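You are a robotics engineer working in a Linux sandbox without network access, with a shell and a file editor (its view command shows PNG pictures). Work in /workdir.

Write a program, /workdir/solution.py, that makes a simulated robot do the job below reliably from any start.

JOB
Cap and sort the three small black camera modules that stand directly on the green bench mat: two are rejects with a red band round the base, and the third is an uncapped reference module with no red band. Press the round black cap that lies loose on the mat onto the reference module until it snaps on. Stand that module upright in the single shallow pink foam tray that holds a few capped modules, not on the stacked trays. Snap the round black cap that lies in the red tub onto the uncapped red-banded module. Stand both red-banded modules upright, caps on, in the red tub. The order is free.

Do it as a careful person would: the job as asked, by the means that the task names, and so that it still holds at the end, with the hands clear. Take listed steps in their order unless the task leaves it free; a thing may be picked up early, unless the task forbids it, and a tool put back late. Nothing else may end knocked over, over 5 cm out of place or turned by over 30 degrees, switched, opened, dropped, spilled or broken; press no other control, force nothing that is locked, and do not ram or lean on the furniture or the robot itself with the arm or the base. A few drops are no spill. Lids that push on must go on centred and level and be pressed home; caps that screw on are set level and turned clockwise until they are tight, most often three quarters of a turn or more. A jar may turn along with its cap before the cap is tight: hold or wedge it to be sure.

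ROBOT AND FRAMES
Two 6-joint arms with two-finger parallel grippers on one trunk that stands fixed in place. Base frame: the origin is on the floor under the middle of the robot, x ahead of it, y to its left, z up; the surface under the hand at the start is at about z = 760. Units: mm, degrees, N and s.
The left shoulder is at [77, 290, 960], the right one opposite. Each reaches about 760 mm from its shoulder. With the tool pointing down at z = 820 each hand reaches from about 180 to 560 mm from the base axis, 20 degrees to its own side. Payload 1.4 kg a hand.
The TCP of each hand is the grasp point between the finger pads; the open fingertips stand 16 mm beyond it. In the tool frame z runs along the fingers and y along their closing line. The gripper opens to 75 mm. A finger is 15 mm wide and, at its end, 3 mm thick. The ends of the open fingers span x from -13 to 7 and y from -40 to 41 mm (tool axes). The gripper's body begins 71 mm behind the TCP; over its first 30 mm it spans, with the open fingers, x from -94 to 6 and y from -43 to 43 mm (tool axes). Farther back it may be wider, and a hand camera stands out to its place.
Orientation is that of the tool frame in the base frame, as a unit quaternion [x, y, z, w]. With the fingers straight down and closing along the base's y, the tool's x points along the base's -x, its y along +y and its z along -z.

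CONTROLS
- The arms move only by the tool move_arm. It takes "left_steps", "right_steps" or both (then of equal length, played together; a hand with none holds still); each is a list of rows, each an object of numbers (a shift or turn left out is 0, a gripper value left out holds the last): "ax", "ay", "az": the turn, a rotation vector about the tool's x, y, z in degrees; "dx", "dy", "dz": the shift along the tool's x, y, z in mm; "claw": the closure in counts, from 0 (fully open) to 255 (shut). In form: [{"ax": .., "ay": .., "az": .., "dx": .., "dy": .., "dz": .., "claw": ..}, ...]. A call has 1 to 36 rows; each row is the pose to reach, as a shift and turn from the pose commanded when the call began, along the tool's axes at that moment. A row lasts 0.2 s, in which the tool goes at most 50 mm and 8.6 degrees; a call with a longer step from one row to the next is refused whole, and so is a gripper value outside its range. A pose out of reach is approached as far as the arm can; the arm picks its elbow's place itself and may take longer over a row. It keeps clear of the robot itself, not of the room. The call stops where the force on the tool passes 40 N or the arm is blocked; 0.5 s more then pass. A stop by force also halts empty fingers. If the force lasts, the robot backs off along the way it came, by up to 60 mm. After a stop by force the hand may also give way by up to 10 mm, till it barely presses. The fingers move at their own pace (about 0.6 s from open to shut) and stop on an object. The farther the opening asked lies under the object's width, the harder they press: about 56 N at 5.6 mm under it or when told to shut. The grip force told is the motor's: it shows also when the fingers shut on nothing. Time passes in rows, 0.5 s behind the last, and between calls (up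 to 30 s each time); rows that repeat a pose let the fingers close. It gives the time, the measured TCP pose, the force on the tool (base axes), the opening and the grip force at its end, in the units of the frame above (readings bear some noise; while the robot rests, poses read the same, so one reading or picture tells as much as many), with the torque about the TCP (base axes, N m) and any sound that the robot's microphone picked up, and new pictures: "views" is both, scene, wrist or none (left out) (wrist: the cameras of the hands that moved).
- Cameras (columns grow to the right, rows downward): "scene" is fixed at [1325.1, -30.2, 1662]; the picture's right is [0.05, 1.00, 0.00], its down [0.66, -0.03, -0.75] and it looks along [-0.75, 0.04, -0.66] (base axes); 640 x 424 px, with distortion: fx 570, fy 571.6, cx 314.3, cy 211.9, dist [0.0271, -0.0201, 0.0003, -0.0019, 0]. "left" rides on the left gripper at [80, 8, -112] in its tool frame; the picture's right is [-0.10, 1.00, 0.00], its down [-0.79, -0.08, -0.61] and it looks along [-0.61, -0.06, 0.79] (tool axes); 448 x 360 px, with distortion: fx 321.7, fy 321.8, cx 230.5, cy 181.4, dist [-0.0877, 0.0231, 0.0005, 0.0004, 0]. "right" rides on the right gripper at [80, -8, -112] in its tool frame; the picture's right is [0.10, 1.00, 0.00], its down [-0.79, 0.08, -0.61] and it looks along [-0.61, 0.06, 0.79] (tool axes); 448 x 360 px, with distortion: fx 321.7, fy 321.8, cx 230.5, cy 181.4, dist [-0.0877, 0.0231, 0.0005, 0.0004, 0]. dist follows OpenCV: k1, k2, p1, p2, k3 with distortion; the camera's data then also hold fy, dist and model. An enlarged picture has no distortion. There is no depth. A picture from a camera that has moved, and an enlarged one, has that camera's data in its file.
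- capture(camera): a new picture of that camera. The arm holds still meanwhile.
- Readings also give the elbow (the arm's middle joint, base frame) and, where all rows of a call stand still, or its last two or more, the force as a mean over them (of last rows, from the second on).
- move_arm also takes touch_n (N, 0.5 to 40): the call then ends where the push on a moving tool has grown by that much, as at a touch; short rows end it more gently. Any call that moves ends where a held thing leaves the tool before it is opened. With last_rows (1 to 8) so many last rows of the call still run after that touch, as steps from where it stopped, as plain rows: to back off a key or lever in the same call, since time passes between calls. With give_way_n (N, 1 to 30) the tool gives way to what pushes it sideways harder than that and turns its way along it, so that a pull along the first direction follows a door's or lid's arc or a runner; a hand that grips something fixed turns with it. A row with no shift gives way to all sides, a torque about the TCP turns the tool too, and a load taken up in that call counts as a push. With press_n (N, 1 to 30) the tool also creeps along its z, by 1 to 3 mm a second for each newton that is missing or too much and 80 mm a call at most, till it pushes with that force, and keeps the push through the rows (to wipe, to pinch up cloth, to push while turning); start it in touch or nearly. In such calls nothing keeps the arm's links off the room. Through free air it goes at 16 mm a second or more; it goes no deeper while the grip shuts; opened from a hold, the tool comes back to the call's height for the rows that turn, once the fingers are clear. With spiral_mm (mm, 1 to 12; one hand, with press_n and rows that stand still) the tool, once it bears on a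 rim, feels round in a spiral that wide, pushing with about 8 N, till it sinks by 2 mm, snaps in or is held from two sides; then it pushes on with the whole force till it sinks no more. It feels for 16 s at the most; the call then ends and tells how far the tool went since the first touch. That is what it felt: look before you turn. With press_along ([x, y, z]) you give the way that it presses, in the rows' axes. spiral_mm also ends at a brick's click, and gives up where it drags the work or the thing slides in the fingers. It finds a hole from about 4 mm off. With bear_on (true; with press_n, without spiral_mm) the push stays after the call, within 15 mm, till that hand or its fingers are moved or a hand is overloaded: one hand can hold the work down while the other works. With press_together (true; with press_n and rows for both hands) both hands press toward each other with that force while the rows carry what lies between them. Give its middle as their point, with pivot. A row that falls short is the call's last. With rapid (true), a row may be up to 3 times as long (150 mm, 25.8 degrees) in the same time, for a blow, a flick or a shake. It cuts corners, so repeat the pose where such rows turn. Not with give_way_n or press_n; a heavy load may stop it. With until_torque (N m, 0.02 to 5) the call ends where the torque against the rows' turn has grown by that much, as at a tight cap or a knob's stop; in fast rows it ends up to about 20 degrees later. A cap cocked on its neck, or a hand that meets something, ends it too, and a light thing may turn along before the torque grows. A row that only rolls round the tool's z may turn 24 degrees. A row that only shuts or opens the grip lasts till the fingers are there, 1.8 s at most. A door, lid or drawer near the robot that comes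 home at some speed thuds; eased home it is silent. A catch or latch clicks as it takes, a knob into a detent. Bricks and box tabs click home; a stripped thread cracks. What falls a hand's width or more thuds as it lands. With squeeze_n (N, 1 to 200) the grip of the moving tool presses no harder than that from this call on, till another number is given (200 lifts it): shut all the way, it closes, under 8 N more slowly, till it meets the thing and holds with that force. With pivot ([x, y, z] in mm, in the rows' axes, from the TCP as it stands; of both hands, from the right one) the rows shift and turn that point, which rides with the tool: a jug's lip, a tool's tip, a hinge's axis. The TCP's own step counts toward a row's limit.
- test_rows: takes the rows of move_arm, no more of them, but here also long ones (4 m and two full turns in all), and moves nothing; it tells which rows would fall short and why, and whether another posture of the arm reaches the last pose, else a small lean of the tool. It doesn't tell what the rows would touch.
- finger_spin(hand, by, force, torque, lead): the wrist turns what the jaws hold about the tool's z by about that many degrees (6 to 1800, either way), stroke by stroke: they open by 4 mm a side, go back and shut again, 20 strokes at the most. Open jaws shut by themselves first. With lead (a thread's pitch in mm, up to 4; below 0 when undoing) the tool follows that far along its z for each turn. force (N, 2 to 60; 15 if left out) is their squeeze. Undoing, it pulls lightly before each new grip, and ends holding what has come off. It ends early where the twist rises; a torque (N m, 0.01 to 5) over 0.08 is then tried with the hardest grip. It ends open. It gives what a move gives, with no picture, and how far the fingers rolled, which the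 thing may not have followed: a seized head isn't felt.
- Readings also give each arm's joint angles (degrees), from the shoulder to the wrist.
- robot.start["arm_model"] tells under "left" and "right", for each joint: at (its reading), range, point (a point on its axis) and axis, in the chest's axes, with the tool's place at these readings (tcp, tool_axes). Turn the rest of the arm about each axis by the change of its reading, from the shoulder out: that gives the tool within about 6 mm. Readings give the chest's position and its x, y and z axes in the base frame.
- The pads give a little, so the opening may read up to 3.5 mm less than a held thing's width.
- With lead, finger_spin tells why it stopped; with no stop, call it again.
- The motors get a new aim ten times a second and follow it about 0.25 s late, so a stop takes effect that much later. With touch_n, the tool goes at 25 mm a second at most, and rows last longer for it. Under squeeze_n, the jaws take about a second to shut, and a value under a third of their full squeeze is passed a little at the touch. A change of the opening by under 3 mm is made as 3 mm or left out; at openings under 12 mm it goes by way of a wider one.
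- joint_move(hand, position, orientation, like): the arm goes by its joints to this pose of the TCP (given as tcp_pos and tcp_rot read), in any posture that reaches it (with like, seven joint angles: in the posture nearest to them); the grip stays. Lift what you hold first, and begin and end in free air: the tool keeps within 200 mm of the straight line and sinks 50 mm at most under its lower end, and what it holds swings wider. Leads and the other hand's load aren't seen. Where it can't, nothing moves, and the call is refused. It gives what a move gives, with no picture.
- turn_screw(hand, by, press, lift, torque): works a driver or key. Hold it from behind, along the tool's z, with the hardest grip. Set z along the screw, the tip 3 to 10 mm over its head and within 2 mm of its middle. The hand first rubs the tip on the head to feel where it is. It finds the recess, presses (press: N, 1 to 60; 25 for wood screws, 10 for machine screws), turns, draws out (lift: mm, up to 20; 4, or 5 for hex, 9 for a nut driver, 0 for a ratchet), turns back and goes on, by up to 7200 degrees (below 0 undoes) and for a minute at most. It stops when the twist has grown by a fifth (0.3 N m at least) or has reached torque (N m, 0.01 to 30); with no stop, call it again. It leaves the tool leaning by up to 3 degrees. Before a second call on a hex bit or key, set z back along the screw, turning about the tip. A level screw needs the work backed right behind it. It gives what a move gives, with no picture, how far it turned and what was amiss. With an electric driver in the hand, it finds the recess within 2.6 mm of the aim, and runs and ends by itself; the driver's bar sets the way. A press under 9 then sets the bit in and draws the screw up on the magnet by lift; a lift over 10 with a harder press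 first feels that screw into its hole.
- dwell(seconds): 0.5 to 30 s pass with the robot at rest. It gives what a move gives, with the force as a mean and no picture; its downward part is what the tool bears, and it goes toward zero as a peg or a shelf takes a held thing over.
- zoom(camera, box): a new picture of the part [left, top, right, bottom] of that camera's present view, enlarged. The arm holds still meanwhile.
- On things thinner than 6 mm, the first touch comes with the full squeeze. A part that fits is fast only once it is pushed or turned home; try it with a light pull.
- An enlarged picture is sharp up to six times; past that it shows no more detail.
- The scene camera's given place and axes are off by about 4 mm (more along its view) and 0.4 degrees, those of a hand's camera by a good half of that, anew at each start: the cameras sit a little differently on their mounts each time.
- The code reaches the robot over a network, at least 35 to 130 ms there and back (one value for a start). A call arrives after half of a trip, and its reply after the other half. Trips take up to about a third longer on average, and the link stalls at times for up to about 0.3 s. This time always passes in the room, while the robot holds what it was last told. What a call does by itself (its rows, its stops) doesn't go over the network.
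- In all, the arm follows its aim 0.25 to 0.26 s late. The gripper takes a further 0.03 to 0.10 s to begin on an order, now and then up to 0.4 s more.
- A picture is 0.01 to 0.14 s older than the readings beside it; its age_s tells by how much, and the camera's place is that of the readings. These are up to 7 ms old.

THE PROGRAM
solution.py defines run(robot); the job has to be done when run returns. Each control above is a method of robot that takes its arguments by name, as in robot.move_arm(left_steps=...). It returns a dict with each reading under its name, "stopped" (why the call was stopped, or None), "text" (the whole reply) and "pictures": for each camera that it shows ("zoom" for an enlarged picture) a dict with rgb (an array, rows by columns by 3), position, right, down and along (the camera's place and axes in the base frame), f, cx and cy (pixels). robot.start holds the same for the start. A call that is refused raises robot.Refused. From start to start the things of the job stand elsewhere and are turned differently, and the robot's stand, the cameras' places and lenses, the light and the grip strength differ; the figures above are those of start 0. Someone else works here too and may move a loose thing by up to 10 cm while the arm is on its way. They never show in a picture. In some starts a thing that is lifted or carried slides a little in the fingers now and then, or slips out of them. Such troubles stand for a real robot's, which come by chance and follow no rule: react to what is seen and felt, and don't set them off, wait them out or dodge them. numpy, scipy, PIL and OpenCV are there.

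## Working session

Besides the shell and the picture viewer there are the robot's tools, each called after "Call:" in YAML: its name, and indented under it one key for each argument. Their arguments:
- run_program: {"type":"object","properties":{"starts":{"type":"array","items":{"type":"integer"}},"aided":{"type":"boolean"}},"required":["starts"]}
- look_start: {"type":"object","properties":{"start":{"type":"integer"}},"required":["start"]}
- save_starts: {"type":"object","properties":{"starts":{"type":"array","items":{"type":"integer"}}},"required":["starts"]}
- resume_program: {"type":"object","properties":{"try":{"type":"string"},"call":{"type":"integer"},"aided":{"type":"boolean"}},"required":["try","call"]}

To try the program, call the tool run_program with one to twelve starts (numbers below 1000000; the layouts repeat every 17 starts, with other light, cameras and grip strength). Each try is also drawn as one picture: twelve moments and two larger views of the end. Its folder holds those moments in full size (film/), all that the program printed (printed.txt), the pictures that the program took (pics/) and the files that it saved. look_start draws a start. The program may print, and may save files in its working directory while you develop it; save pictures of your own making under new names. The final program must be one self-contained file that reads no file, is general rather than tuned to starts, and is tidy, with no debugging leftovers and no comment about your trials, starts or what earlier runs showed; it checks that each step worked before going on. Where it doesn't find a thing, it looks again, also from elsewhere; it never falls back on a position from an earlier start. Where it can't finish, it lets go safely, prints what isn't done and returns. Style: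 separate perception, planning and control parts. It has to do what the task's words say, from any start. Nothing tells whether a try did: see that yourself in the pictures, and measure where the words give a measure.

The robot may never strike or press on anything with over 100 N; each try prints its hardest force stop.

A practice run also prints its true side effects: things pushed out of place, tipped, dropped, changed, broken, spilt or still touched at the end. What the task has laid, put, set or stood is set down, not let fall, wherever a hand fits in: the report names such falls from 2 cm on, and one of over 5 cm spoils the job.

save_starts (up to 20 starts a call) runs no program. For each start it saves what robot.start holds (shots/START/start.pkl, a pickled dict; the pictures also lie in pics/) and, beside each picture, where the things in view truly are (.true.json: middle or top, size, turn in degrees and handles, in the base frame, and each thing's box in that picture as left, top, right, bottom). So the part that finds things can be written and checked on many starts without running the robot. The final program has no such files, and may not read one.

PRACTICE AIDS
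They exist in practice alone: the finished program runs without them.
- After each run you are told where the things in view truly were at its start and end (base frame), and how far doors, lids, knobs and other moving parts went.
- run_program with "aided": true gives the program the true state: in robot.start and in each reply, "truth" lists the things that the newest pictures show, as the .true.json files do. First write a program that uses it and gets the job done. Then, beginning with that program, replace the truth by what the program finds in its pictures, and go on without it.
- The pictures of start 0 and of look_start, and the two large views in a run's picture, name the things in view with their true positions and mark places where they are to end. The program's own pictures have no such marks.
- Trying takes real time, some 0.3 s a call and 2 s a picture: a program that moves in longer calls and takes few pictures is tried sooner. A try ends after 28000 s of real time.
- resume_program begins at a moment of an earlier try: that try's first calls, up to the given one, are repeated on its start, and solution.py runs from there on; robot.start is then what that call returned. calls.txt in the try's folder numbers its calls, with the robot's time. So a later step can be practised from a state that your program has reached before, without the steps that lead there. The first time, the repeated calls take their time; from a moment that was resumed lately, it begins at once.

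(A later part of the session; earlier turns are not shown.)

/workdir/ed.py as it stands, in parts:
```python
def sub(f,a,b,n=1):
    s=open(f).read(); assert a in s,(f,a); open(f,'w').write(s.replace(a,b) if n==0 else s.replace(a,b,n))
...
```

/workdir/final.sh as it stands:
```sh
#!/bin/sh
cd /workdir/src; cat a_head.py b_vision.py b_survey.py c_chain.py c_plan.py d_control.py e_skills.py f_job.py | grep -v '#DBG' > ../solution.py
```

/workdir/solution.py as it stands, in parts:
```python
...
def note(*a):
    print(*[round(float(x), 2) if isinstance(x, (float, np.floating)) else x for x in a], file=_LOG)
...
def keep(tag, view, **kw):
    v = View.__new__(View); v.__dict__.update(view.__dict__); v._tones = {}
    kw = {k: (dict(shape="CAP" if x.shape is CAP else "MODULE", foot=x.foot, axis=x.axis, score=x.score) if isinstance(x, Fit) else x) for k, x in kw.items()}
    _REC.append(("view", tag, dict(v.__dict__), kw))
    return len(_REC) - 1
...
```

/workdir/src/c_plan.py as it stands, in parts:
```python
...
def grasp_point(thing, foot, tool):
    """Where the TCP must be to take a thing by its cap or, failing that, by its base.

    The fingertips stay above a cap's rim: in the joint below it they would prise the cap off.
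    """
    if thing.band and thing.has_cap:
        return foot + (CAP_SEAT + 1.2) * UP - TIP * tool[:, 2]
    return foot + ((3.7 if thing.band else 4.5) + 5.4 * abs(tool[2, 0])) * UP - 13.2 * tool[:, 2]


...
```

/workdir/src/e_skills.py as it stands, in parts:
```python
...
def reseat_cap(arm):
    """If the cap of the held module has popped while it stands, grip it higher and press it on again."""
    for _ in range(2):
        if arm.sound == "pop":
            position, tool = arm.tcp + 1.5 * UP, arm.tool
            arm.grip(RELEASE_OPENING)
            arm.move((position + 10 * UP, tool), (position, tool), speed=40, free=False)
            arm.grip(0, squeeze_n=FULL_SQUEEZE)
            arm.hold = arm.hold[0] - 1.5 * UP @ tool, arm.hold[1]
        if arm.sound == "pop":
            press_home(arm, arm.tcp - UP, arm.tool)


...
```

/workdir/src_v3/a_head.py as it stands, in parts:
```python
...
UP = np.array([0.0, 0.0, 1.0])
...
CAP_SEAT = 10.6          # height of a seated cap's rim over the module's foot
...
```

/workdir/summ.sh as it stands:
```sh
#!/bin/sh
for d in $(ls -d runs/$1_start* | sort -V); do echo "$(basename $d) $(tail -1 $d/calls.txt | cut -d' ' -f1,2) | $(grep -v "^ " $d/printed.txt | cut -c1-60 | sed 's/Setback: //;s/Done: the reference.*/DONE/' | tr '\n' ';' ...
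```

Call:
run_program:
  starts: [3003,2010,1012]
  aided: true

```text
start 3003: the program ran to its end; ended at 447 s after 360 calls; force stops 0; side effects: none; picture: runs/027_start3003/film.png
truly, at the start (base frame, mm): reference module middle [257.0, 50.0, 770.0], turned -102.0 degrees; foam work tray top [650.0, 99.0, 768.0], turned -90.0 degrees; red-banded reject module middle [231.0, -75.0, 770.0], turned 120.0 degrees; reject tub top [295.0, -250.0, 763.0], turned -81.0 degrees; red-banded reject module middle [300.0, -100.0, 770.0], turned -90.0 degrees; round cap middle [360.0, 150.0, 766.0], turned -90.0 degrees; round cap middle [300.0, -100.0, 777.0], turned -90.0 degrees; round cap middle [295.0, -250.0, 770.0], turned -81.0 degrees; reject tub middle [295.0, -250.0, 777.0], turned -81.0 degrees; round cap middle [514.0, -16.0, 785.0], turned -150.0 degrees; camera module middle [514.0, -16.0, 778.0], turned -150.0 degrees; round cap middle [507.0, -51.0, 785.0], turned 80.0 degrees; camera module middle [507.0, -51.0, 778.0], turned 80.0 degrees; round cap middle [548.0, -8.0, 785.0], turned -145.0 degrees; camera module middle [548.0, -8.0, 778.0], turned -145.0 degrees; round cap middle [539.0, -53.0, 785.0], turned -140.0 degrees
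truly, at the end (base frame, mm): reference module middle [257.0, 50.0, 770.0], turned -102.0 degrees; foam work tray top [650.0, 99.0, 768.0], turned -90.0 degrees; red-banded reject module middle [231.0, -75.0, 770.0], turned 120.0 degrees; reject tub top [295.0, -250.0, 763.0], turned -81.0 degrees; red-banded reject module middle [286.0, -102.0, 770.0], turned -95.0 degrees; round cap middle [286.0, -102.0, 777.0], turned -100.0 degrees; round cap middle [295.0, -250.0, 770.0], turned -81.0 degrees; reject tub middle [295.0, -250.0, 777.0], turned -81.0 degrees; round cap middle [507.0, -51.0, 785.0], turned 80.0 degrees; camera module middle [507.0, -51.0, 778.0], turned 80.0 degrees; round cap middle [514.0, -16.0, 785.0], turned -150.0 degrees; camera module middle [514.0, -16.0, 778.0], turned -150.0 degrees; round cap middle [539.0, -53.0, 785.0], turned -140.0 degrees; camera module middle [539.0, -53.0, 778.0], turned -140.0 degrees; round cap middle [360.0, 150.0, 766.0], turned -90.0 degrees; round cap middle [548.0, -8.0, 785.0], turned -145.0 degrees

start 2010: the program ran to its end; ended at 416 s after 346 calls; force stops 0; side effects: none; picture: runs/027_start2010/film.png
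truly, at the start (base frame, mm): reference module middle [239.0, -7.0, 770.0], turned 80.0 degrees; foam work tray top [601.0, 127.0, 768.0], turned -92.0 degrees; red-banded reject module middle [316.0, 43.0, 770.0], turned 163.0 degrees; reject tub top [339.0, -226.0, 763.0], turned 143.0 degrees; red-banded reject module middle [300.0, -100.0, 770.0], turned -90.0 degrees; round cap middle [360.0, 150.0, 766.0], turned -90.0 degrees; round cap middle [300.0, -100.0, 777.0], turned -90.0 degrees; round cap middle [460.0, 17.0, 785.0], turned -152.0 degrees; camera module middle [460.0, 17.0, 778.0], turned -152.0 degrees; round cap middle [452.0, -17.0, 785.0], turned 78.0 degrees; camera module middle [452.0, -17.0, 778.0], turned 78.0 degrees; round cap middle [494.0, 24.0, 785.0], turned -147.0 degrees; camera module middle [494.0, 24.0, 778.0], turned -147.0 degrees; round cap middle [484.0, -21.0, 785.0], turned -142.0 degrees; camera module middle [484.0, -21.0, 778.0], turned -142.0 degrees; round cap middle [339.0, -226.0, 770.0], turned 143.0 degrees
truly, at the end (base frame, mm): reference module middle [239.0, -7.0, 770.0], turned 80.0 degrees; foam work tray top [601.0, 127.0, 768.0], turned -92.0 degrees; red-banded reject module middle [316.0, 43.0, 770.0], turned 163.0 degrees; reject tub top [339.0, -226.0, 763.0], turned 143.0 degrees; red-banded reject module middle [276.0, -111.0, 770.0], turned -93.0 degrees; round cap middle [276.0, -111.0, 777.0], turned -94.0 degrees; round cap middle [339.0, -226.0, 770.0], turned 143.0 degrees; reject tub middle [339.0, -226.0, 777.0], turned 143.0 degrees; round cap middle [452.0, -17.0, 785.0], turned 78.0 degrees; camera module middle [452.0, -17.0, 778.0], turned 78.0 degrees; round cap middle [460.0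, 17.0, 785.0], turned -152.0 degrees; camera module middle [460.0, 17.0, 778.0], turned -152.0 degrees; round cap middle [484.0, -21.0, 785.0], turned -142.0 degrees; camera module middle [484.0, -21.0, 778.0], turned -142.0 degrees; round cap middle [494.0, 24.0, 785.0], turned -147.0 degrees; camera module middle [494.0, 24.0, 778.0], turned -147.0 degrees

start 1012: the program ran to its end; ended at 423 s after 345 calls; force stops 0; side effects: none; picture: runs/027_start1012/film.png
truly, at the start (base frame, mm): reference module middle [378.0, 150.0, 770.0], turned 46.0 degrees; foam work tray top [650.0, 49.0, 768.0], turned -90.0 degrees; red-banded reject module middle [277.0, -36.0, 770.0], turned 33.0 degrees; reject tub top [297.0, -245.0, 763.0], turned 122.0 degrees; red-banded reject module middle [300.0, -150.0, 770.0], turned -90.0 degrees; round cap middle [297.0, -245.0, 770.0], turned 122.0 degrees; round cap middle [300.0, -150.0, 777.0], turned -90.0 degrees; reject tub middle [297.0, -245.0, 777.0], turned 122.0 degrees; round cap middle [507.0, -101.0, 785.0], turned 80.0 degrees; camera module middle [507.0, -101.0, 778.0], turned 80.0 degrees; round cap middle [514.0, -66.0, 785.0], turned -150.0 degrees; round cap middle [539.0, -103.0, 785.0], turned -140.0 degrees; camera module middle [514.0, -66.0, 778.0], turned -150.0 degrees; camera module middle [539.0, -103.0, 778.0], turned -140.0 degrees; round cap middle [548.0, -58.0, 785.0], turned -145.0 degrees; camera module middle [628.0, -219.0, 823.0], turned -81.0 degrees
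truly, at the end (base frame, mm): reference module middle [378.0, 150.0, 770.0], turned 46.0 degrees; foam work tray top [650.0, 49.0, 768.0], turned -90.0 degrees; red-banded reject module middle [277.0, -36.0, 770.0], turned 33.0 degrees; reject tub top [297.0, -245.0, 763.0], turned 122.0 degrees; red-banded reject module middle [244.0, -151.0, 770.0], turned -97.0 degrees; round cap middle [244.0, -151.0, 777.0], turned -96.0 degrees; round cap middle [297.0, -245.0, 770.0], turned 122.0 degrees; reject tub middle [297.0, -245.0, 777.0], turned 122.0 degrees; round cap middle [507.0, -101.0, 785.0], turned 80.0 degrees; camera module middle [507.0, -101.0, 778.0], turned 80.0 degrees; round cap middle [360.0, 100.0, 766.0], turned -90.0 degrees; round cap middle [514.0, -66.0, 785.0], turned -150.0 degrees; camera module middle [514.0, -66.0, 778.0], turned -150.0 degrees; round cap middle [539.0, -103.0, 785.0], turned -140.0 degrees; camera module middle [539.0, -103.0, 778.0], turned -140.0 degrees; round cap middle [548.0, -58.0, 785.0], turned -145.0 degrees
```

```bash
cd /workdir; for s in 3003 2010 1012; do echo == $s; grep EXP runs/027_start$s/dbg.txt | sed 's/None/-/g; s/EXP //; s/  */ /g' | sort -k3 -n | awk '{ if (/pop|snap/) print; else {n++; t=t" "$3"/"$7} } END {print "quiet:", t}'; grep EXP runs/027_start$s/dbg.txt | sort -k4 -n | tail -3; done
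```

```text
== 3003
20 tip 1.1 x 0.4 y -2.3 shift [ 0.2 -1.2 -1.8] w 23.8 23.4 pop - - -
0 tip 1.4 x -1.6 y 1.3 shift [-1.6 -1.4 -1.9] w 24.6 23.4 pop - - -
quiet:  0.1/0.5 0.5/-3.7 1.0/-2.7 1.1/0.3 1.2/3.3 1.2/0.7 1.5/2.4 2.2/2.8 2.3/3.5 2.5/3.0 2.6/0.8 2.7/2.3 2.8/1.4 2.9/3.1 2.9/-3.4 3.0/-0.7 3.0/-2.7 3.1/-0.3 3.3/4.3 3.4/-1.9 3.5/-1.6 3.8/0.2 3.9/3.1 4.0/-2.8 4.0/0.5 4.1/3.4 4.5/-1.8 4.5/-4.1 4.7/-0.3 4.7/0.8 4.7/-2.3 5.5/-1.7 5.5/2.9 6.2/0.4
EXP 23 tip 5.5 x -0.4 y -1.7 shift [-0.1 -0.3  0. ] w 23.4 23.4 None None None None
EXP 31 tip 5.5 x 0.9 y 2.9 shift [-0.1  0.4 -1.1] w 23.4 23.4 None None None None
EXP 27 tip 6.2 x 1.3 y 0.4 shift [-0.4 -0.7 -2.1] w 23.4 23.4 None None None None
== 2010
quiet:  0.5/-0.2 0.8/-1.6 1.0/-3.1 1.1/2.6 1.2/1.2 1.2/4.9 1.3/2.7 1.5/0.3 1.7/4.0 1.7/-3.1 2.2/0.4 2.2/-1.0 2.5/-2.7 2.6/0.2 2.7/-2.7 3.1/-2.5 3.1/3.3 3.2/-0.1 3.4/-0.2 3.6/-0.3 3.6/2.9 3.7/-1.3 3.8/-0.8 3.8/2.3 3.9/1.0 4.0/1.2 4.3/1.9 4.5/-2.3 4.8/-0.5 5.0/-2.4 5.2/2.7 5.3/-0.1 5.3/0.2 5.5/3.1 5.6/-1.8 6.3/-2.6
EXP 7 tip 5.5 x 0.5 y 3.1 shift [-1.1 -0.4 -1.8] w 23.3 23.3 None None None None
EXP 35 tip 5.6 x 0.0 y -1.8 shift [-0.9 -0.8 -1.7] w 23.3 23.3 None None None None
EXP 11 tip 6.3 x -0.4 y -2.6 shift [-0.9 -1.  -1.6] w 23.3 23.3 None None None None
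== 1012
quiet:  -0.2/3.0 0.1/0.6 0.3/0.5 0.8/-2.4 0.8/2.8 1.0/2.4 1.0/-3.2 1.1/-3.1 1.2/-3.5 1.4/-4.3 1.5/3.4 1.6/-0.2 1.6/-2.3 1.8/0.5 1.9/4.4 2.0/2.9 2.1/-0.1 2.2/0.5 2.3/-3.5 2.4/0.8 2.9/3.6 2.9/-0.8 3.3/-2.9 3.4/2.9 3.5/-3.2 3.5/0.3 3.5/4.2 3.8/-3.4 3.9/3.9 4.0/3.2 4.1/-2.2 4.3/0.5 4.4/-1.5 4.7/4.3 5.0/1.1 5.3/0.5
EXP 7 tip 4.7 x -0.6 y 4.3 shift [-0.4  0.1 -1.6] w 23.2 23.2 None None None None
EXP 15 tip 5.0 x 0.1 y 1.1 shift [-0.9 -1.  -1.6] w 23.2 23.2 None None None None
EXP 3 tip 5.3 x -0.2 y 0.5 shift [-0.8 -1.3 -1.1] w 23.2 23.2 None None None None
```

```bash
cd /workdir; python - <<'E'
from ed import *
sub('src/c_plan.py', "(CAP_SEAT + 1.2) * UP", "(CAP_SEAT + 2.8) * UP")
sub('src/e_skills.py', "position, tool = arm.tcp + 1.5 * UP, arm.tool", "position, tool = arm.tcp + 2 * UP, arm.tool")
sub('src/e_skills.py', "arm.hold[0] - 1.5 * UP @ tool", "arm.hold[0] - 2 * UP @ tool")
E
./build.sh
```

```text
(no output)
```

Call:
run_program:
  starts: [3003,2010,1012,4001,4002,4003,4004,4005]

```text
start 3003: the program ran to its end; ended at 215 s after 236 calls; force stops 0; side effects: none; picture: runs/028_start3003/film.png
truly, at the start (base frame, mm): reference module middle [257.0, 50.0, 770.0], turned -102.0 degrees; foam work tray top [650.0, 99.0, 768.0], turned -90.0 degrees; red-banded reject module middle [231.0, -75.0, 770.0], turned 120.0 degrees; reject tub top [295.0, -250.0, 763.0], turned -81.0 degrees; red-banded reject module middle [300.0, -100.0, 770.0], turned -90.0 degrees; round cap middle [360.0, 150.0, 766.0], turned -90.0 degrees; round cap middle [300.0, -100.0, 777.0], turned -90.0 degrees; round cap middle [295.0, -250.0, 770.0], turned -81.0 degrees; reject tub middle [295.0, -250.0, 777.0], turned -81.0 degrees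; round cap middle [514.0, -16.0, 785.0], turned -150.0 degrees; camera module middle [514.0, -16.0, 778.0], turned -150.0 degrees; round cap middle [507.0, -51.0, 785.0], turned 80.0 degrees; camera module middle [507.0, -51.0, 778.0], turned 80.0 degrees; round cap middle [548.0, -8.0, 785.0], turned -145.0 degrees; camera module middle [548.0, -8.0, 778.0], turned -145.0 degrees; round cap middle [539.0, -53.0, 785.0], turned -140.0 degrees
truly, at the end (base frame, mm): reference module middle [649.0, 141.0, 778.0], turned -65.0 degrees; foam work tray top [650.0, 99.0, 768.0], turned -90.0 degrees; red-banded reject module middle [275.0, -256.0, 774.0], turned 81.0 degrees; reject tub top [295.0, -250.0, 763.0], turned -81.0 degrees; red-banded reject module middle [307.0, -248.0, 774.0], turned -116.0 degrees; round cap middle [275.0, -256.0, 781.0], turned -81.0 degrees; round cap middle [307.0, -248.0, 781.0], turned -116.0 degrees; reject tub middle [295.0, -250.0, 777.0], turned -81.0 degrees; oval cover middle [527.0, -450.0, 769.0], turned -109.0 degrees; oval cover middle [527.0, -481.0, 769.0], turned -73.0 degrees; oval cover middle [527.0, -515.0, 769.0], turned -66.0 degrees; oval cover middle [564.0, -449.0, 769.0], turned -98.0 degrees; cover dish middle [545.0, -500.0, 768.0], turned -90.0 degrees; oval cover middle [564.0, -483.0, 769.0], turned -96.0 degrees; oval cover middle [527.0, -552.0, 769.0], turned -76.0 degrees; camera module middle [626.0, -304.0, 823.0], turned -93.0 degrees
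Done: the reference module stands in the foam tray and both rejects in the red tub.

start 2010: the program ran to its end; ended at 209 s after 233 calls; force stops 0; side effects: none; picture: runs/028_start2010/film.png
truly, at the start (base frame, mm): reference module middle [239.0, -7.0, 770.0], turned 80.0 degrees; foam work tray top [601.0, 127.0, 768.0], turned -92.0 degrees; red-banded reject module middle [316.0, 43.0, 770.0], turned 163.0 degrees; reject tub top [339.0, -226.0, 763.0], turned 143.0 degrees; red-banded reject module middle [300.0, -100.0, 770.0], turned -90.0 degrees; round cap middle [360.0, 150.0, 766.0], turned -90.0 degrees; round cap middle [300.0, -100.0, 777.0], turned -90.0 degrees; round cap middle [460.0, 17.0, 785.0], turned -152.0 degrees; camera module middle [460.0, 17.0, 778.0], turned -152.0 degrees; round cap middle [452.0, -17.0, 785.0], turned 78.0 degrees; camera module middle [452.0, -17.0, 778.0], turned 78.0 degrees; round cap middle [494.0, 24.0, 785.0], turned -147.0 degrees; camera module middle [494.0, 24.0, 778.0], turned -147.0 degrees; round cap middle [484.0, -21.0, 785.0], turned -142.0 degrees; camera module middle [484.0, -21.0, 778.0], turned -142.0 degrees; round cap middle [339.0, -226.0, 770.0], turned 143.0 degrees
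truly, at the end (base frame, mm): reference module middle [627.0, 113.0, 778.0], turned 121.0 degrees; foam work tray top [601.0, 127.0, 768.0], turned -92.0 degrees; red-banded reject module middle [322.0, -246.0, 774.0], turned 151.0 degrees; reject tub top [339.0, -226.0, 763.0], turned 143.0 degrees; red-banded reject module middle [347.0, -217.0, 774.0], turned -85.0 degrees; round cap middle [322.0, -246.0, 781.0], turned 133.0 degrees; reject tub middle [339.0, -226.0, 777.0], turned 143.0 degrees; round cap middle [347.0, -217.0, 781.0], turned -85.0 degrees; oval cover middle [527.0, -450.0, 769.0], turned -109.0 degrees; oval cover middle [527.0, -481.0, 769.0], turned -73.0 degrees; oval cover middle [527.0, -515.0, 769.0], turned -66.0 degrees; oval cover middle [564.0, -449.0, 769.0], turned -98.0 degrees; cover dish middle [545.0, -500.0, 768.0], turned -90.0 degrees; oval cover middle [564.0, -483.0, 769.0], turned -96.0 degrees; oval cover middle [527.0, -552.0, 769.0], turned -76.0 degrees; round cap middle [452.0, -17.0, 785.0], turned 78.0 degrees
Done: the reference module stands in the foam tray and both rejects in the red tub.

start 1012: the program ran to its end; ended at 201 s after 225 calls; force stops 0; side effects: none; picture: runs/028_start1012/film.png
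truly, at the start (base frame, mm): reference module middle [378.0, 150.0, 770.0], turned 46.0 degrees; foam work tray top [650.0, 49.0, 768.0], turned -90.0 degrees; red-banded reject module middle [277.0, -36.0, 770.0], turned 33.0 degrees; reject tub top [297.0, -245.0, 763.0], turned 122.0 degrees; red-banded reject module middle [300.0, -150.0, 770.0], turned -90.0 degrees; round cap middle [297.0, -245.0, 770.0], turned 122.0 degrees; round cap middle [300.0, -150.0, 777.0], turned -90.0 degrees; reject tub middle [297.0, -245.0, 777.0], turned 122.0 degrees; round cap middle [507.0, -101.0, 785.0], turned 80.0 degrees; camera module middle [507.0, -101.0, 778.0], turned 80.0 degrees; round cap middle [514.0, -66.0, 785.0], turned -150.0 degrees; round cap middle [539.0, -103.0, 785.0], turned -140.0 degrees; camera module middle [514.0, -66.0, 778.0], turned -150.0 degrees; camera module middle [539.0, -103.0, 778.0], turned -140.0 degrees; round cap middle [548.0, -58.0, 785.0], turned -145.0 degrees; camera module middle [628.0, -219.0, 823.0], turned -81.0 degrees
truly, at the end (base frame, mm): reference module middle [632.0, 108.0, 778.0], turned 53.0 degrees; foam work tray top [650.0, 49.0, 768.0], turned -90.0 degrees; red-banded reject module middle [274.0, -259.0, 774.0], turned 7.0 degrees; reject tub top [297.0, -245.0, 763.0], turned 122.0 degrees; red-banded reject module middle [309.0, -239.0, 774.0], turned -154.0 degrees; round cap middle [274.0, -259.0, 781.0], turned 113.0 degrees; round cap middle [309.0, -239.0, 781.0], turned -154.0 degrees; reject tub middle [297.0, -245.0, 777.0], turned 122.0 degrees; oval cover middle [527.0, -500.0, 769.0], turned -109.0 degrees; round cap middle [507.0, -101.0, 785.0], turned 80.0 degrees; oval cover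 middle [527.0, -531.0, 769.0], turned -73.0 degrees; oval cover middle [564.0, -499.0, 769.0], turned -98.0 degrees; round cap middle [539.0, -103.0, 785.0], turned -140.0 degrees; camera module middle [627.0, -320.0, 823.0], turned -87.0 degrees; camera module middle [539.0, -103.0, 778.0], turned -140.0 degrees; camera module middle [626.0, -354.0, 823.0], turned -93.0 degrees
Done: the reference module stands in the foam tray and both rejects in the red tub.

start 4001: the program ran to its end; ended at 188 s after 222 calls; force stops 0; side effects: none; picture: runs/028_start4001/film.png
truly, at the start (base frame, mm): reference module middle [326.0, -1.0, 770.0], turned -1.0 degrees; foam work tray top [650.0, 99.0, 768.0], turned -90.0 degrees; red-banded reject module middle [365.0, 82.0, 770.0], turned -30.0 degrees; reject tub top [318.0, -222.0, 763.0], turned 96.0 degrees; red-banded reject module middle [300.0, -100.0, 770.0], turned -90.0 degrees; round cap middle [360.0, 150.0, 766.0], turned -90.0 degrees; round cap middle [300.0, -100.0, 777.0], turned -90.0 degrees; round cap middle [318.0, -222.0, 770.0], turned 96.0 degrees; reject tub middle [318.0, -222.0, 777.0], turned 96.0 degrees; round cap middle [507.0, -51.0, 785.0], turned 80.0 degrees; camera module middle [507.0, -51.0, 778.0], turned 80.0 degrees; round cap middle [514.0, -16.0, 785.0], turned -150.0 degrees; camera module middle [514.0, -16.0, 778.0], turned -150.0 degrees; round cap middle [539.0, -53.0, 785.0], turned -140.0 degrees; camera module middle [539.0, -53.0, 778.0], turned -140.0 degrees; round cap middle [548.0, -8.0, 785.0], turned -145.0 degrees
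truly, at the end (base frame, mm): reference module middle [649.0, 145.0, 778.0], turned 33.0 degrees; foam work tray top [650.0, 99.0, 768.0], turned -90.0 degrees; red-banded reject module middle [292.0, -226.0, 774.0], turned -53.0 degrees; reject tub top [318.0, -222.0, 763.0], turned 96.0 degrees; red-banded reject module middle [330.0, -221.0, 774.0], turned -116.0 degrees; round cap middle [292.0, -226.0, 781.0], turned 105.0 degrees; round cap middle [330.0, -221.0, 781.0], turned -116.0 degrees; reject tub middle [318.0, -222.0, 777.0], turned 96.0 degrees; oval cover middle [527.0, -450.0, 769.0], turned -109.0 degrees; oval cover middle [527.0, -481.0, 769.0], turned -73.0 degrees; oval cover middle [527.0, -515.0, 769.0], turned -66.0 degrees; oval cover middle [564.0, -449.0, 769.0], turned -98.0 degrees; cover dish middle [545.0, -500.0, 768.0], turned -90.0 degrees; oval cover middle [564.0, -483.0, 769.0], turned -96.0 degrees; oval cover middle [527.0, -552.0, 769.0], turned -76.0 degrees; camera module middle [626.0, -304.0, 823.0], turned -93.0 degrees
Done: the reference module stands in the foam tray and both rejects in the red tub.

start 4002: the program ran to its end; ended at 244 s after 249 calls; force stops 0; side effects: none; picture: runs/028_start4002/film.png
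truly, at the start (base frame, mm): reference module middle [320.0, 40.0, 770.0], turned -160.0 degrees; foam work tray top [650.0, 99.0, 768.0], turned -90.0 degrees; red-banded reject module middle [310.0, -39.0, 770.0], turned 133.0 degrees; reject tub top [363.0, -223.0, 763.0], turned -68.0 degrees; red-banded reject module middle [300.0, -100.0, 770.0], turned -90.0 degrees; round cap middle [300.0, -100.0, 777.0], turned -90.0 degrees; round cap middle [360.0, 150.0, 766.0], turned -90.0 degrees; round cap middle [363.0, -223.0, 770.0], turned -68.0 degrees; reject tub middle [363.0, -223.0, 777.0], turned -68.0 degrees; round cap middle [507.0, -51.0, 785.0], turned 80.0 degrees; camera module middle [507.0, -51.0, 778.0], turned 80.0 degrees; round cap middle [514.0, -16.0, 785.0], turned -150.0 degrees; camera module middle [514.0, -16.0, 778.0], turned -150.0 degrees; round cap middle [539.0, -53.0, 785.0], turned -140.0 degrees; camera module middle [539.0, -53.0, 778.0], turned -140.0 degrees; round cap middle [548.0, -8.0, 785.0], turned -145.0 degrees
truly, at the end (base frame, mm): reference module middle [647.0, 117.0, 778.0], turned -132.0 degrees; foam work tray top [650.0, 99.0, 768.0], turned -90.0 degrees; red-banded reject module middle [339.0, -230.0, 774.0], turned 101.0 degrees; reject tub top [363.0, -223.0, 763.0], turned -68.0 degrees; red-banded reject module middle [375.0, -222.0, 774.0], turned -116.0 degrees; round cap middle [339.0, -230.0, 781.0], turned -67.0 degrees; round cap middle [375.0, -222.0, 781.0], turned -116.0 degrees; reject tub middle [363.0, -223.0, 777.0], turned -68.0 degrees; oval cover middle [527.0, -450.0, 769.0], turned -109.0 degrees; oval cover middle [527.0, -481.0, 769.0], turned -73.0 degrees; oval cover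 middle [527.0, -515.0, 769.0], turned -66.0 degrees; oval cover middle [564.0, -449.0, 769.0], turned -98.0 degrees; cover dish middle [545.0, -500.0, 768.0], turned -90.0 degrees; oval cover middle [564.0, -483.0, 769.0], turned -96.0 degrees; oval cover middle [527.0, -552.0, 769.0], turned -76.0 degrees; camera module middle [626.0, -304.0, 823.0], turned -93.0 degrees
Done: the reference module stands in the foam tray and both rejects in the red tub.

start 4003: the program ran to its end; ended at 208 s after 249 calls; force stops 0; side effects: none; picture: runs/028_start4003/film.png
truly, at the start (base frame, mm): reference module middle [364.0, 91.0, 770.0], turned 176.0 degrees; foam work tray top [700.0, 99.0, 768.0], turned -90.0 degrees; red-banded reject module middle [377.0, -44.0, 770.0], turned 177.0 degrees; reject tub top [416.0, -287.0, 763.0], turned 59.0 degrees; red-banded reject module middle [350.0, -100.0, 770.0], turned -90.0 degrees; round cap middle [350.0, -100.0, 777.0], turned -90.0 degrees; round cap middle [410.0, 150.0, 766.0], turned -90.0 degrees; round cap middle [416.0, -287.0, 770.0], turned 59.0 degrees; reject tub middle [416.0, -287.0, 777.0], turned 59.0 degrees; round cap middle [557.0, -51.0, 785.0], turned 80.0 degrees; camera module middle [557.0, -51.0, 778.0], turned 80.0 degrees; round cap middle [564.0, -16.0, 785.0], turned -150.0 degrees; camera module middle [564.0, -16.0, 778.0], turned -150.0 degrees; round cap middle [589.0, -53.0, 785.0], turned -140.0 degrees; camera module middle [589.0, -53.0, 778.0], turned -140.0 degrees; round cap middle [598.0, -8.0, 785.0], turned -145.0 degrees
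truly, at the end (base frame, mm): reference module middle [657.0, 179.0, 778.0], turned -161.0 degrees; foam work tray top [700.0, 99.0, 768.0], turned -90.0 degrees; red-banded reject module middle [395.0, -274.0, 774.0], turned 111.0 degrees; reject tub top [416.0, -287.0, 763.0], turned 59.0 degrees; red-banded reject module middle [426.0, -296.0, 774.0], turned -155.0 degrees; round cap middle [395.0, -274.0, 781.0], turned 68.0 degrees; round cap middle [426.0, -296.0, 781.0], turned -155.0 degrees; reject tub middle [416.0, -287.0, 777.0], turned 59.0 degrees
Done: the reference module stands in the foam tray and both rejects in the red tub.

start 4004: the program ran to its end; ended at 191 s after 225 calls; force stops 0; side effects: none; picture: runs/028_start4004/film.png
truly, at the start (base frame, mm): reference module middle [378.0, 150.0, 770.0], turned 46.0 degrees; foam work tray top [650.0, 49.0, 768.0], turned -90.0 degrees; red-banded reject module middle [277.0, -36.0, 770.0], turned 33.0 degrees; reject tub top [297.0, -245.0, 763.0], turned 122.0 degrees; red-banded reject module middle [300.0, -150.0, 770.0], turned -90.0 degrees; round cap middle [360.0, 100.0, 766.0], turned -90.0 degrees; round cap middle [300.0, -150.0, 777.0], turned -90.0 degrees; round cap middle [297.0, -245.0, 770.0], turned 122.0 degrees; reject tub middle [297.0, -245.0, 777.0], turned 122.0 degrees; round cap middle [507.0, -101.0, 785.0], turned 80.0 degrees; camera module middle [507.0, -101.0, 778.0], turned 80.0 degrees; round cap middle [514.0, -66.0, 785.0], turned -150.0 degrees; camera module middle [514.0, -66.0, 778.0], turned -150.0 degrees; round cap middle [539.0, -103.0, 785.0], turned -140.0 degrees; camera module middle [539.0, -103.0, 778.0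], turned -140.0 degrees; round cap middle [548.0, -58.0, 785.0], turned -145.0 degrees
truly, at the end (base frame, mm): reference module middle [633.0, 98.0, 778.0], turned 54.0 degrees; foam work tray top [650.0, 49.0, 768.0], turned -90.0 degrees; red-banded reject module middle [275.0, -259.0, 774.0], turned 0.0 degrees; reject tub top [297.0, -245.0, 763.0], turned 122.0 degrees; red-banded reject module middle [308.0, -239.0, 774.0], turned -152.0 degrees; round cap middle [275.0, -259.0, 781.0], turned 109.0 degrees; round cap middle [308.0, -239.0, 781.0], turned -152.0 degrees; reject tub middle [297.0, -245.0, 777.0], turned 122.0 degrees; oval cover middle [527.0, -500.0, 769.0], turned -109.0 degrees; round cap middle [507.0, -101.0, 785.0], turned 80.0 degrees; camera module middle [507.0, -101.0, 778.0], turned 80.0 degrees; oval cover middle [527.0, -531.0, 769.0], turned -73.0 degrees; oval cover middle [564.0, -499.0, 769.0], turned -98.0 degrees; round cap middle [539.0, -103.0, 785.0], turned -140.0 degrees; camera module middle [627.0, -320.0, 823.0], turned -87.0 degrees; camera module middle [626.0, -354.0, 823.0], turned -93.0 degrees
Done: the reference module stands in the foam tray and both rejects in the red tub.

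start 4005: the program ran to its end; ended at 234 s after 263 calls; force stops 0; side effects: none; picture: runs/028_start4005/film.png
truly, at the start (base frame, mm): reference module middle [244.0, -1.0, 770.0], turned -77.0 degrees; foam work tray top [665.0, 129.0, 768.0], turned -91.0 degrees; red-banded reject module middle [346.0, -32.0, 770.0], turned 139.0 degrees; reject tub top [356.0, -242.0, 763.0], turned -122.0 degrees; red-banded reject module middle [300.0, -100.0, 770.0], turned -90.0 degrees; round cap middle [300.0, -100.0, 777.0], turned -90.0 degrees; round cap middle [360.0, 150.0, 766.0], turned -90.0 degrees; round cap middle [356.0, -242.0, 770.0], turned -122.0 degrees; reject tub middle [356.0, -242.0, 777.0], turned -122.0 degrees; round cap middle [526.0, 17.0, 785.0], turned -151.0 degrees; camera module middle [526.0, 17.0, 778.0], turned -151.0 degrees; round cap middle [518.0, -17.0, 785.0], turned 79.0 degrees; camera module middle [518.0, -17.0, 778.0], turned 79.0 degrees; round cap middle [560.0, 25.0, 785.0], turned -147.0 degrees; camera module middle [560.0, 25.0, 778.0], turned -147.0 degrees; round cap middle [550.0, -20.0, 785.0], turned -142.0 degrees
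truly, at the end (base frame, mm): reference module middle [634.0, 147.0, 778.0], turned -22.0 degrees; foam work tray top [665.0, 129.0, 768.0], turned -92.0 degrees; red-banded reject module middle [336.0, -226.0, 774.0], turned 66.0 degrees; reject tub top [356.0, -242.0, 763.0], turned -122.0 degrees; red-banded reject module middle [367.0, -251.0, 774.0], turned -166.0 degrees; round cap middle [336.0, -226.0, 781.0], turned -117.0 degrees; round cap middle [367.0, -251.0, 781.0], turned -166.0 degrees; reject tub middle [356.0, -242.0, 777.0], turned -122.0 degrees; oval cover middle [527.0, -450.0, 769.0], turned -109.0 degrees; oval cover middle [527.0, -481.0, 769.0], turned -72.0 degrees; oval cover middle [527.0, -515.0, 769.0], turned -66.0 degrees; oval cover middle [564.0, -449.0, 769.0], turned -98.0 degrees; cover dish middle [545.0, -500.0, 768.0], turned -90.0 degrees; oval cover middle [564.0, -482.0, 769.0], turned -96.0 degrees; oval cover middle [527.0, -552.0, 769.0], turned -76.0 degrees; camera module middle [626.0, -304.0, 823.0], turned -93.0 degrees
Done: the reference module stands in the foam tray and both rejects in the red tub.
```

```bash
cd /workdir; ./summ.sh 028; for s in 1012 4005 3003; do echo $s; grep -E "^   (hold|down at)" runs/028_start$s/dbg.txt | sed 's/  */ /g' | sed -n 4,12p; done; ./final.sh; cp solution.py tmp/final_3.py; python -c "import solution"; grep -c "DBG\|note(\|keep(" solution.py
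```

```text
028_start1012 225 201.4 | DONE; | snap snap 
028_start2010 233 209.1 | DONE; | snap snap 
028_start3003 236 215.0 | DONE; | snap snap 
028_start4001 222 188.2 | DONE; | snap snap 
028_start4002 249 244.2 | DONE; | snap snap 
028_start4003 249 207.6 | DONE; | snap snap 
028_start4004 225 190.8 | DONE; | snap snap 
028_start4005 263 234.4 | DONE; | snap snap 
1012
 hold [-0.74 -0.03 26.33] [ 0. 0. -1.] 23.0
 down at [-0.67 -0.13 -0.24] [-0.05 0.02]
 hold [ 4.88 -0.46 27.51] [-0.55 0. -0.84] 23.2
 hold [ 4.66 -0.36 27.61] [-0.55 0. -0.83] 23.2
 hold [ 4.54 -0.3 27.55] [-0.55 0. -0.83] 23.2
 down at [ 3.14 -0.16 0.08] [-0.71 0.24]
 hold [-0.8 -0.14 18.16] [ 0.01 0. -1. ] 23.0
 hold [-0.63 -0.05 18.02] [ 0. 0. -1.] 23.0
 hold [-0.54 -0.03 28.75] [ 0. 0. -1.] 23.0
4005
 hold [-1.68 -0.49 27.67] [-0. 0. -1.] 24.9
 down at [-0.11 1.2 -0.42] [0.11 0.01]
 hold [ 5.14 -0.94 26.43] [-0.55 0. -0.83] 24.4
 hold [ 5.42 0.3 26.57] [-0.56 0. -0.83] 24.4
 hold [ 5.57 -0.01 26.63] [-0.56 0. -0.83] 24.4
 down at [ 3.96 -1.32 -3.39] [-1.11 0.3 ]
 hold [-0.08 0. 17.75] [ 0. -0. -1.] 23.2
 hold [ 0.63 -0.13 17.88] [ 0. 0. -1.] 23.2
 hold [ 0.46 0.04 27.68] [ 0. 0.01 -1. ] 23.2
3003
 hold [-2.19 0.18 27.18] [ 0. 0. -1.] 24.6
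 down at [ 0. 0.72 -0.31] [ 0.11 -0.19]
 hold [ 6.6 -0.02 26.64] [-0.56 -0.01 -0.83] 25.0
 hold [ 7.3 0.36 26.3 ] [-0.56 -0.01 -0.83] 25.0
 hold [ 7.12 0.32 26.33] [-0.56 -0.01 -0.83] 25.0
 down at [ 5.63 -2.25 -2.28] [-1.46 0.33]
 hold [-0.06 -0.12 17.29] [ 0.01 0. -1. ] 23.0
 hold [-0.36 -0.13 17.32] [ 0.01 0. -1. ] 23.0
 hold [-0.09 -0.25 27.78] [ 0.01 0. -1. ] 23.0
0
```

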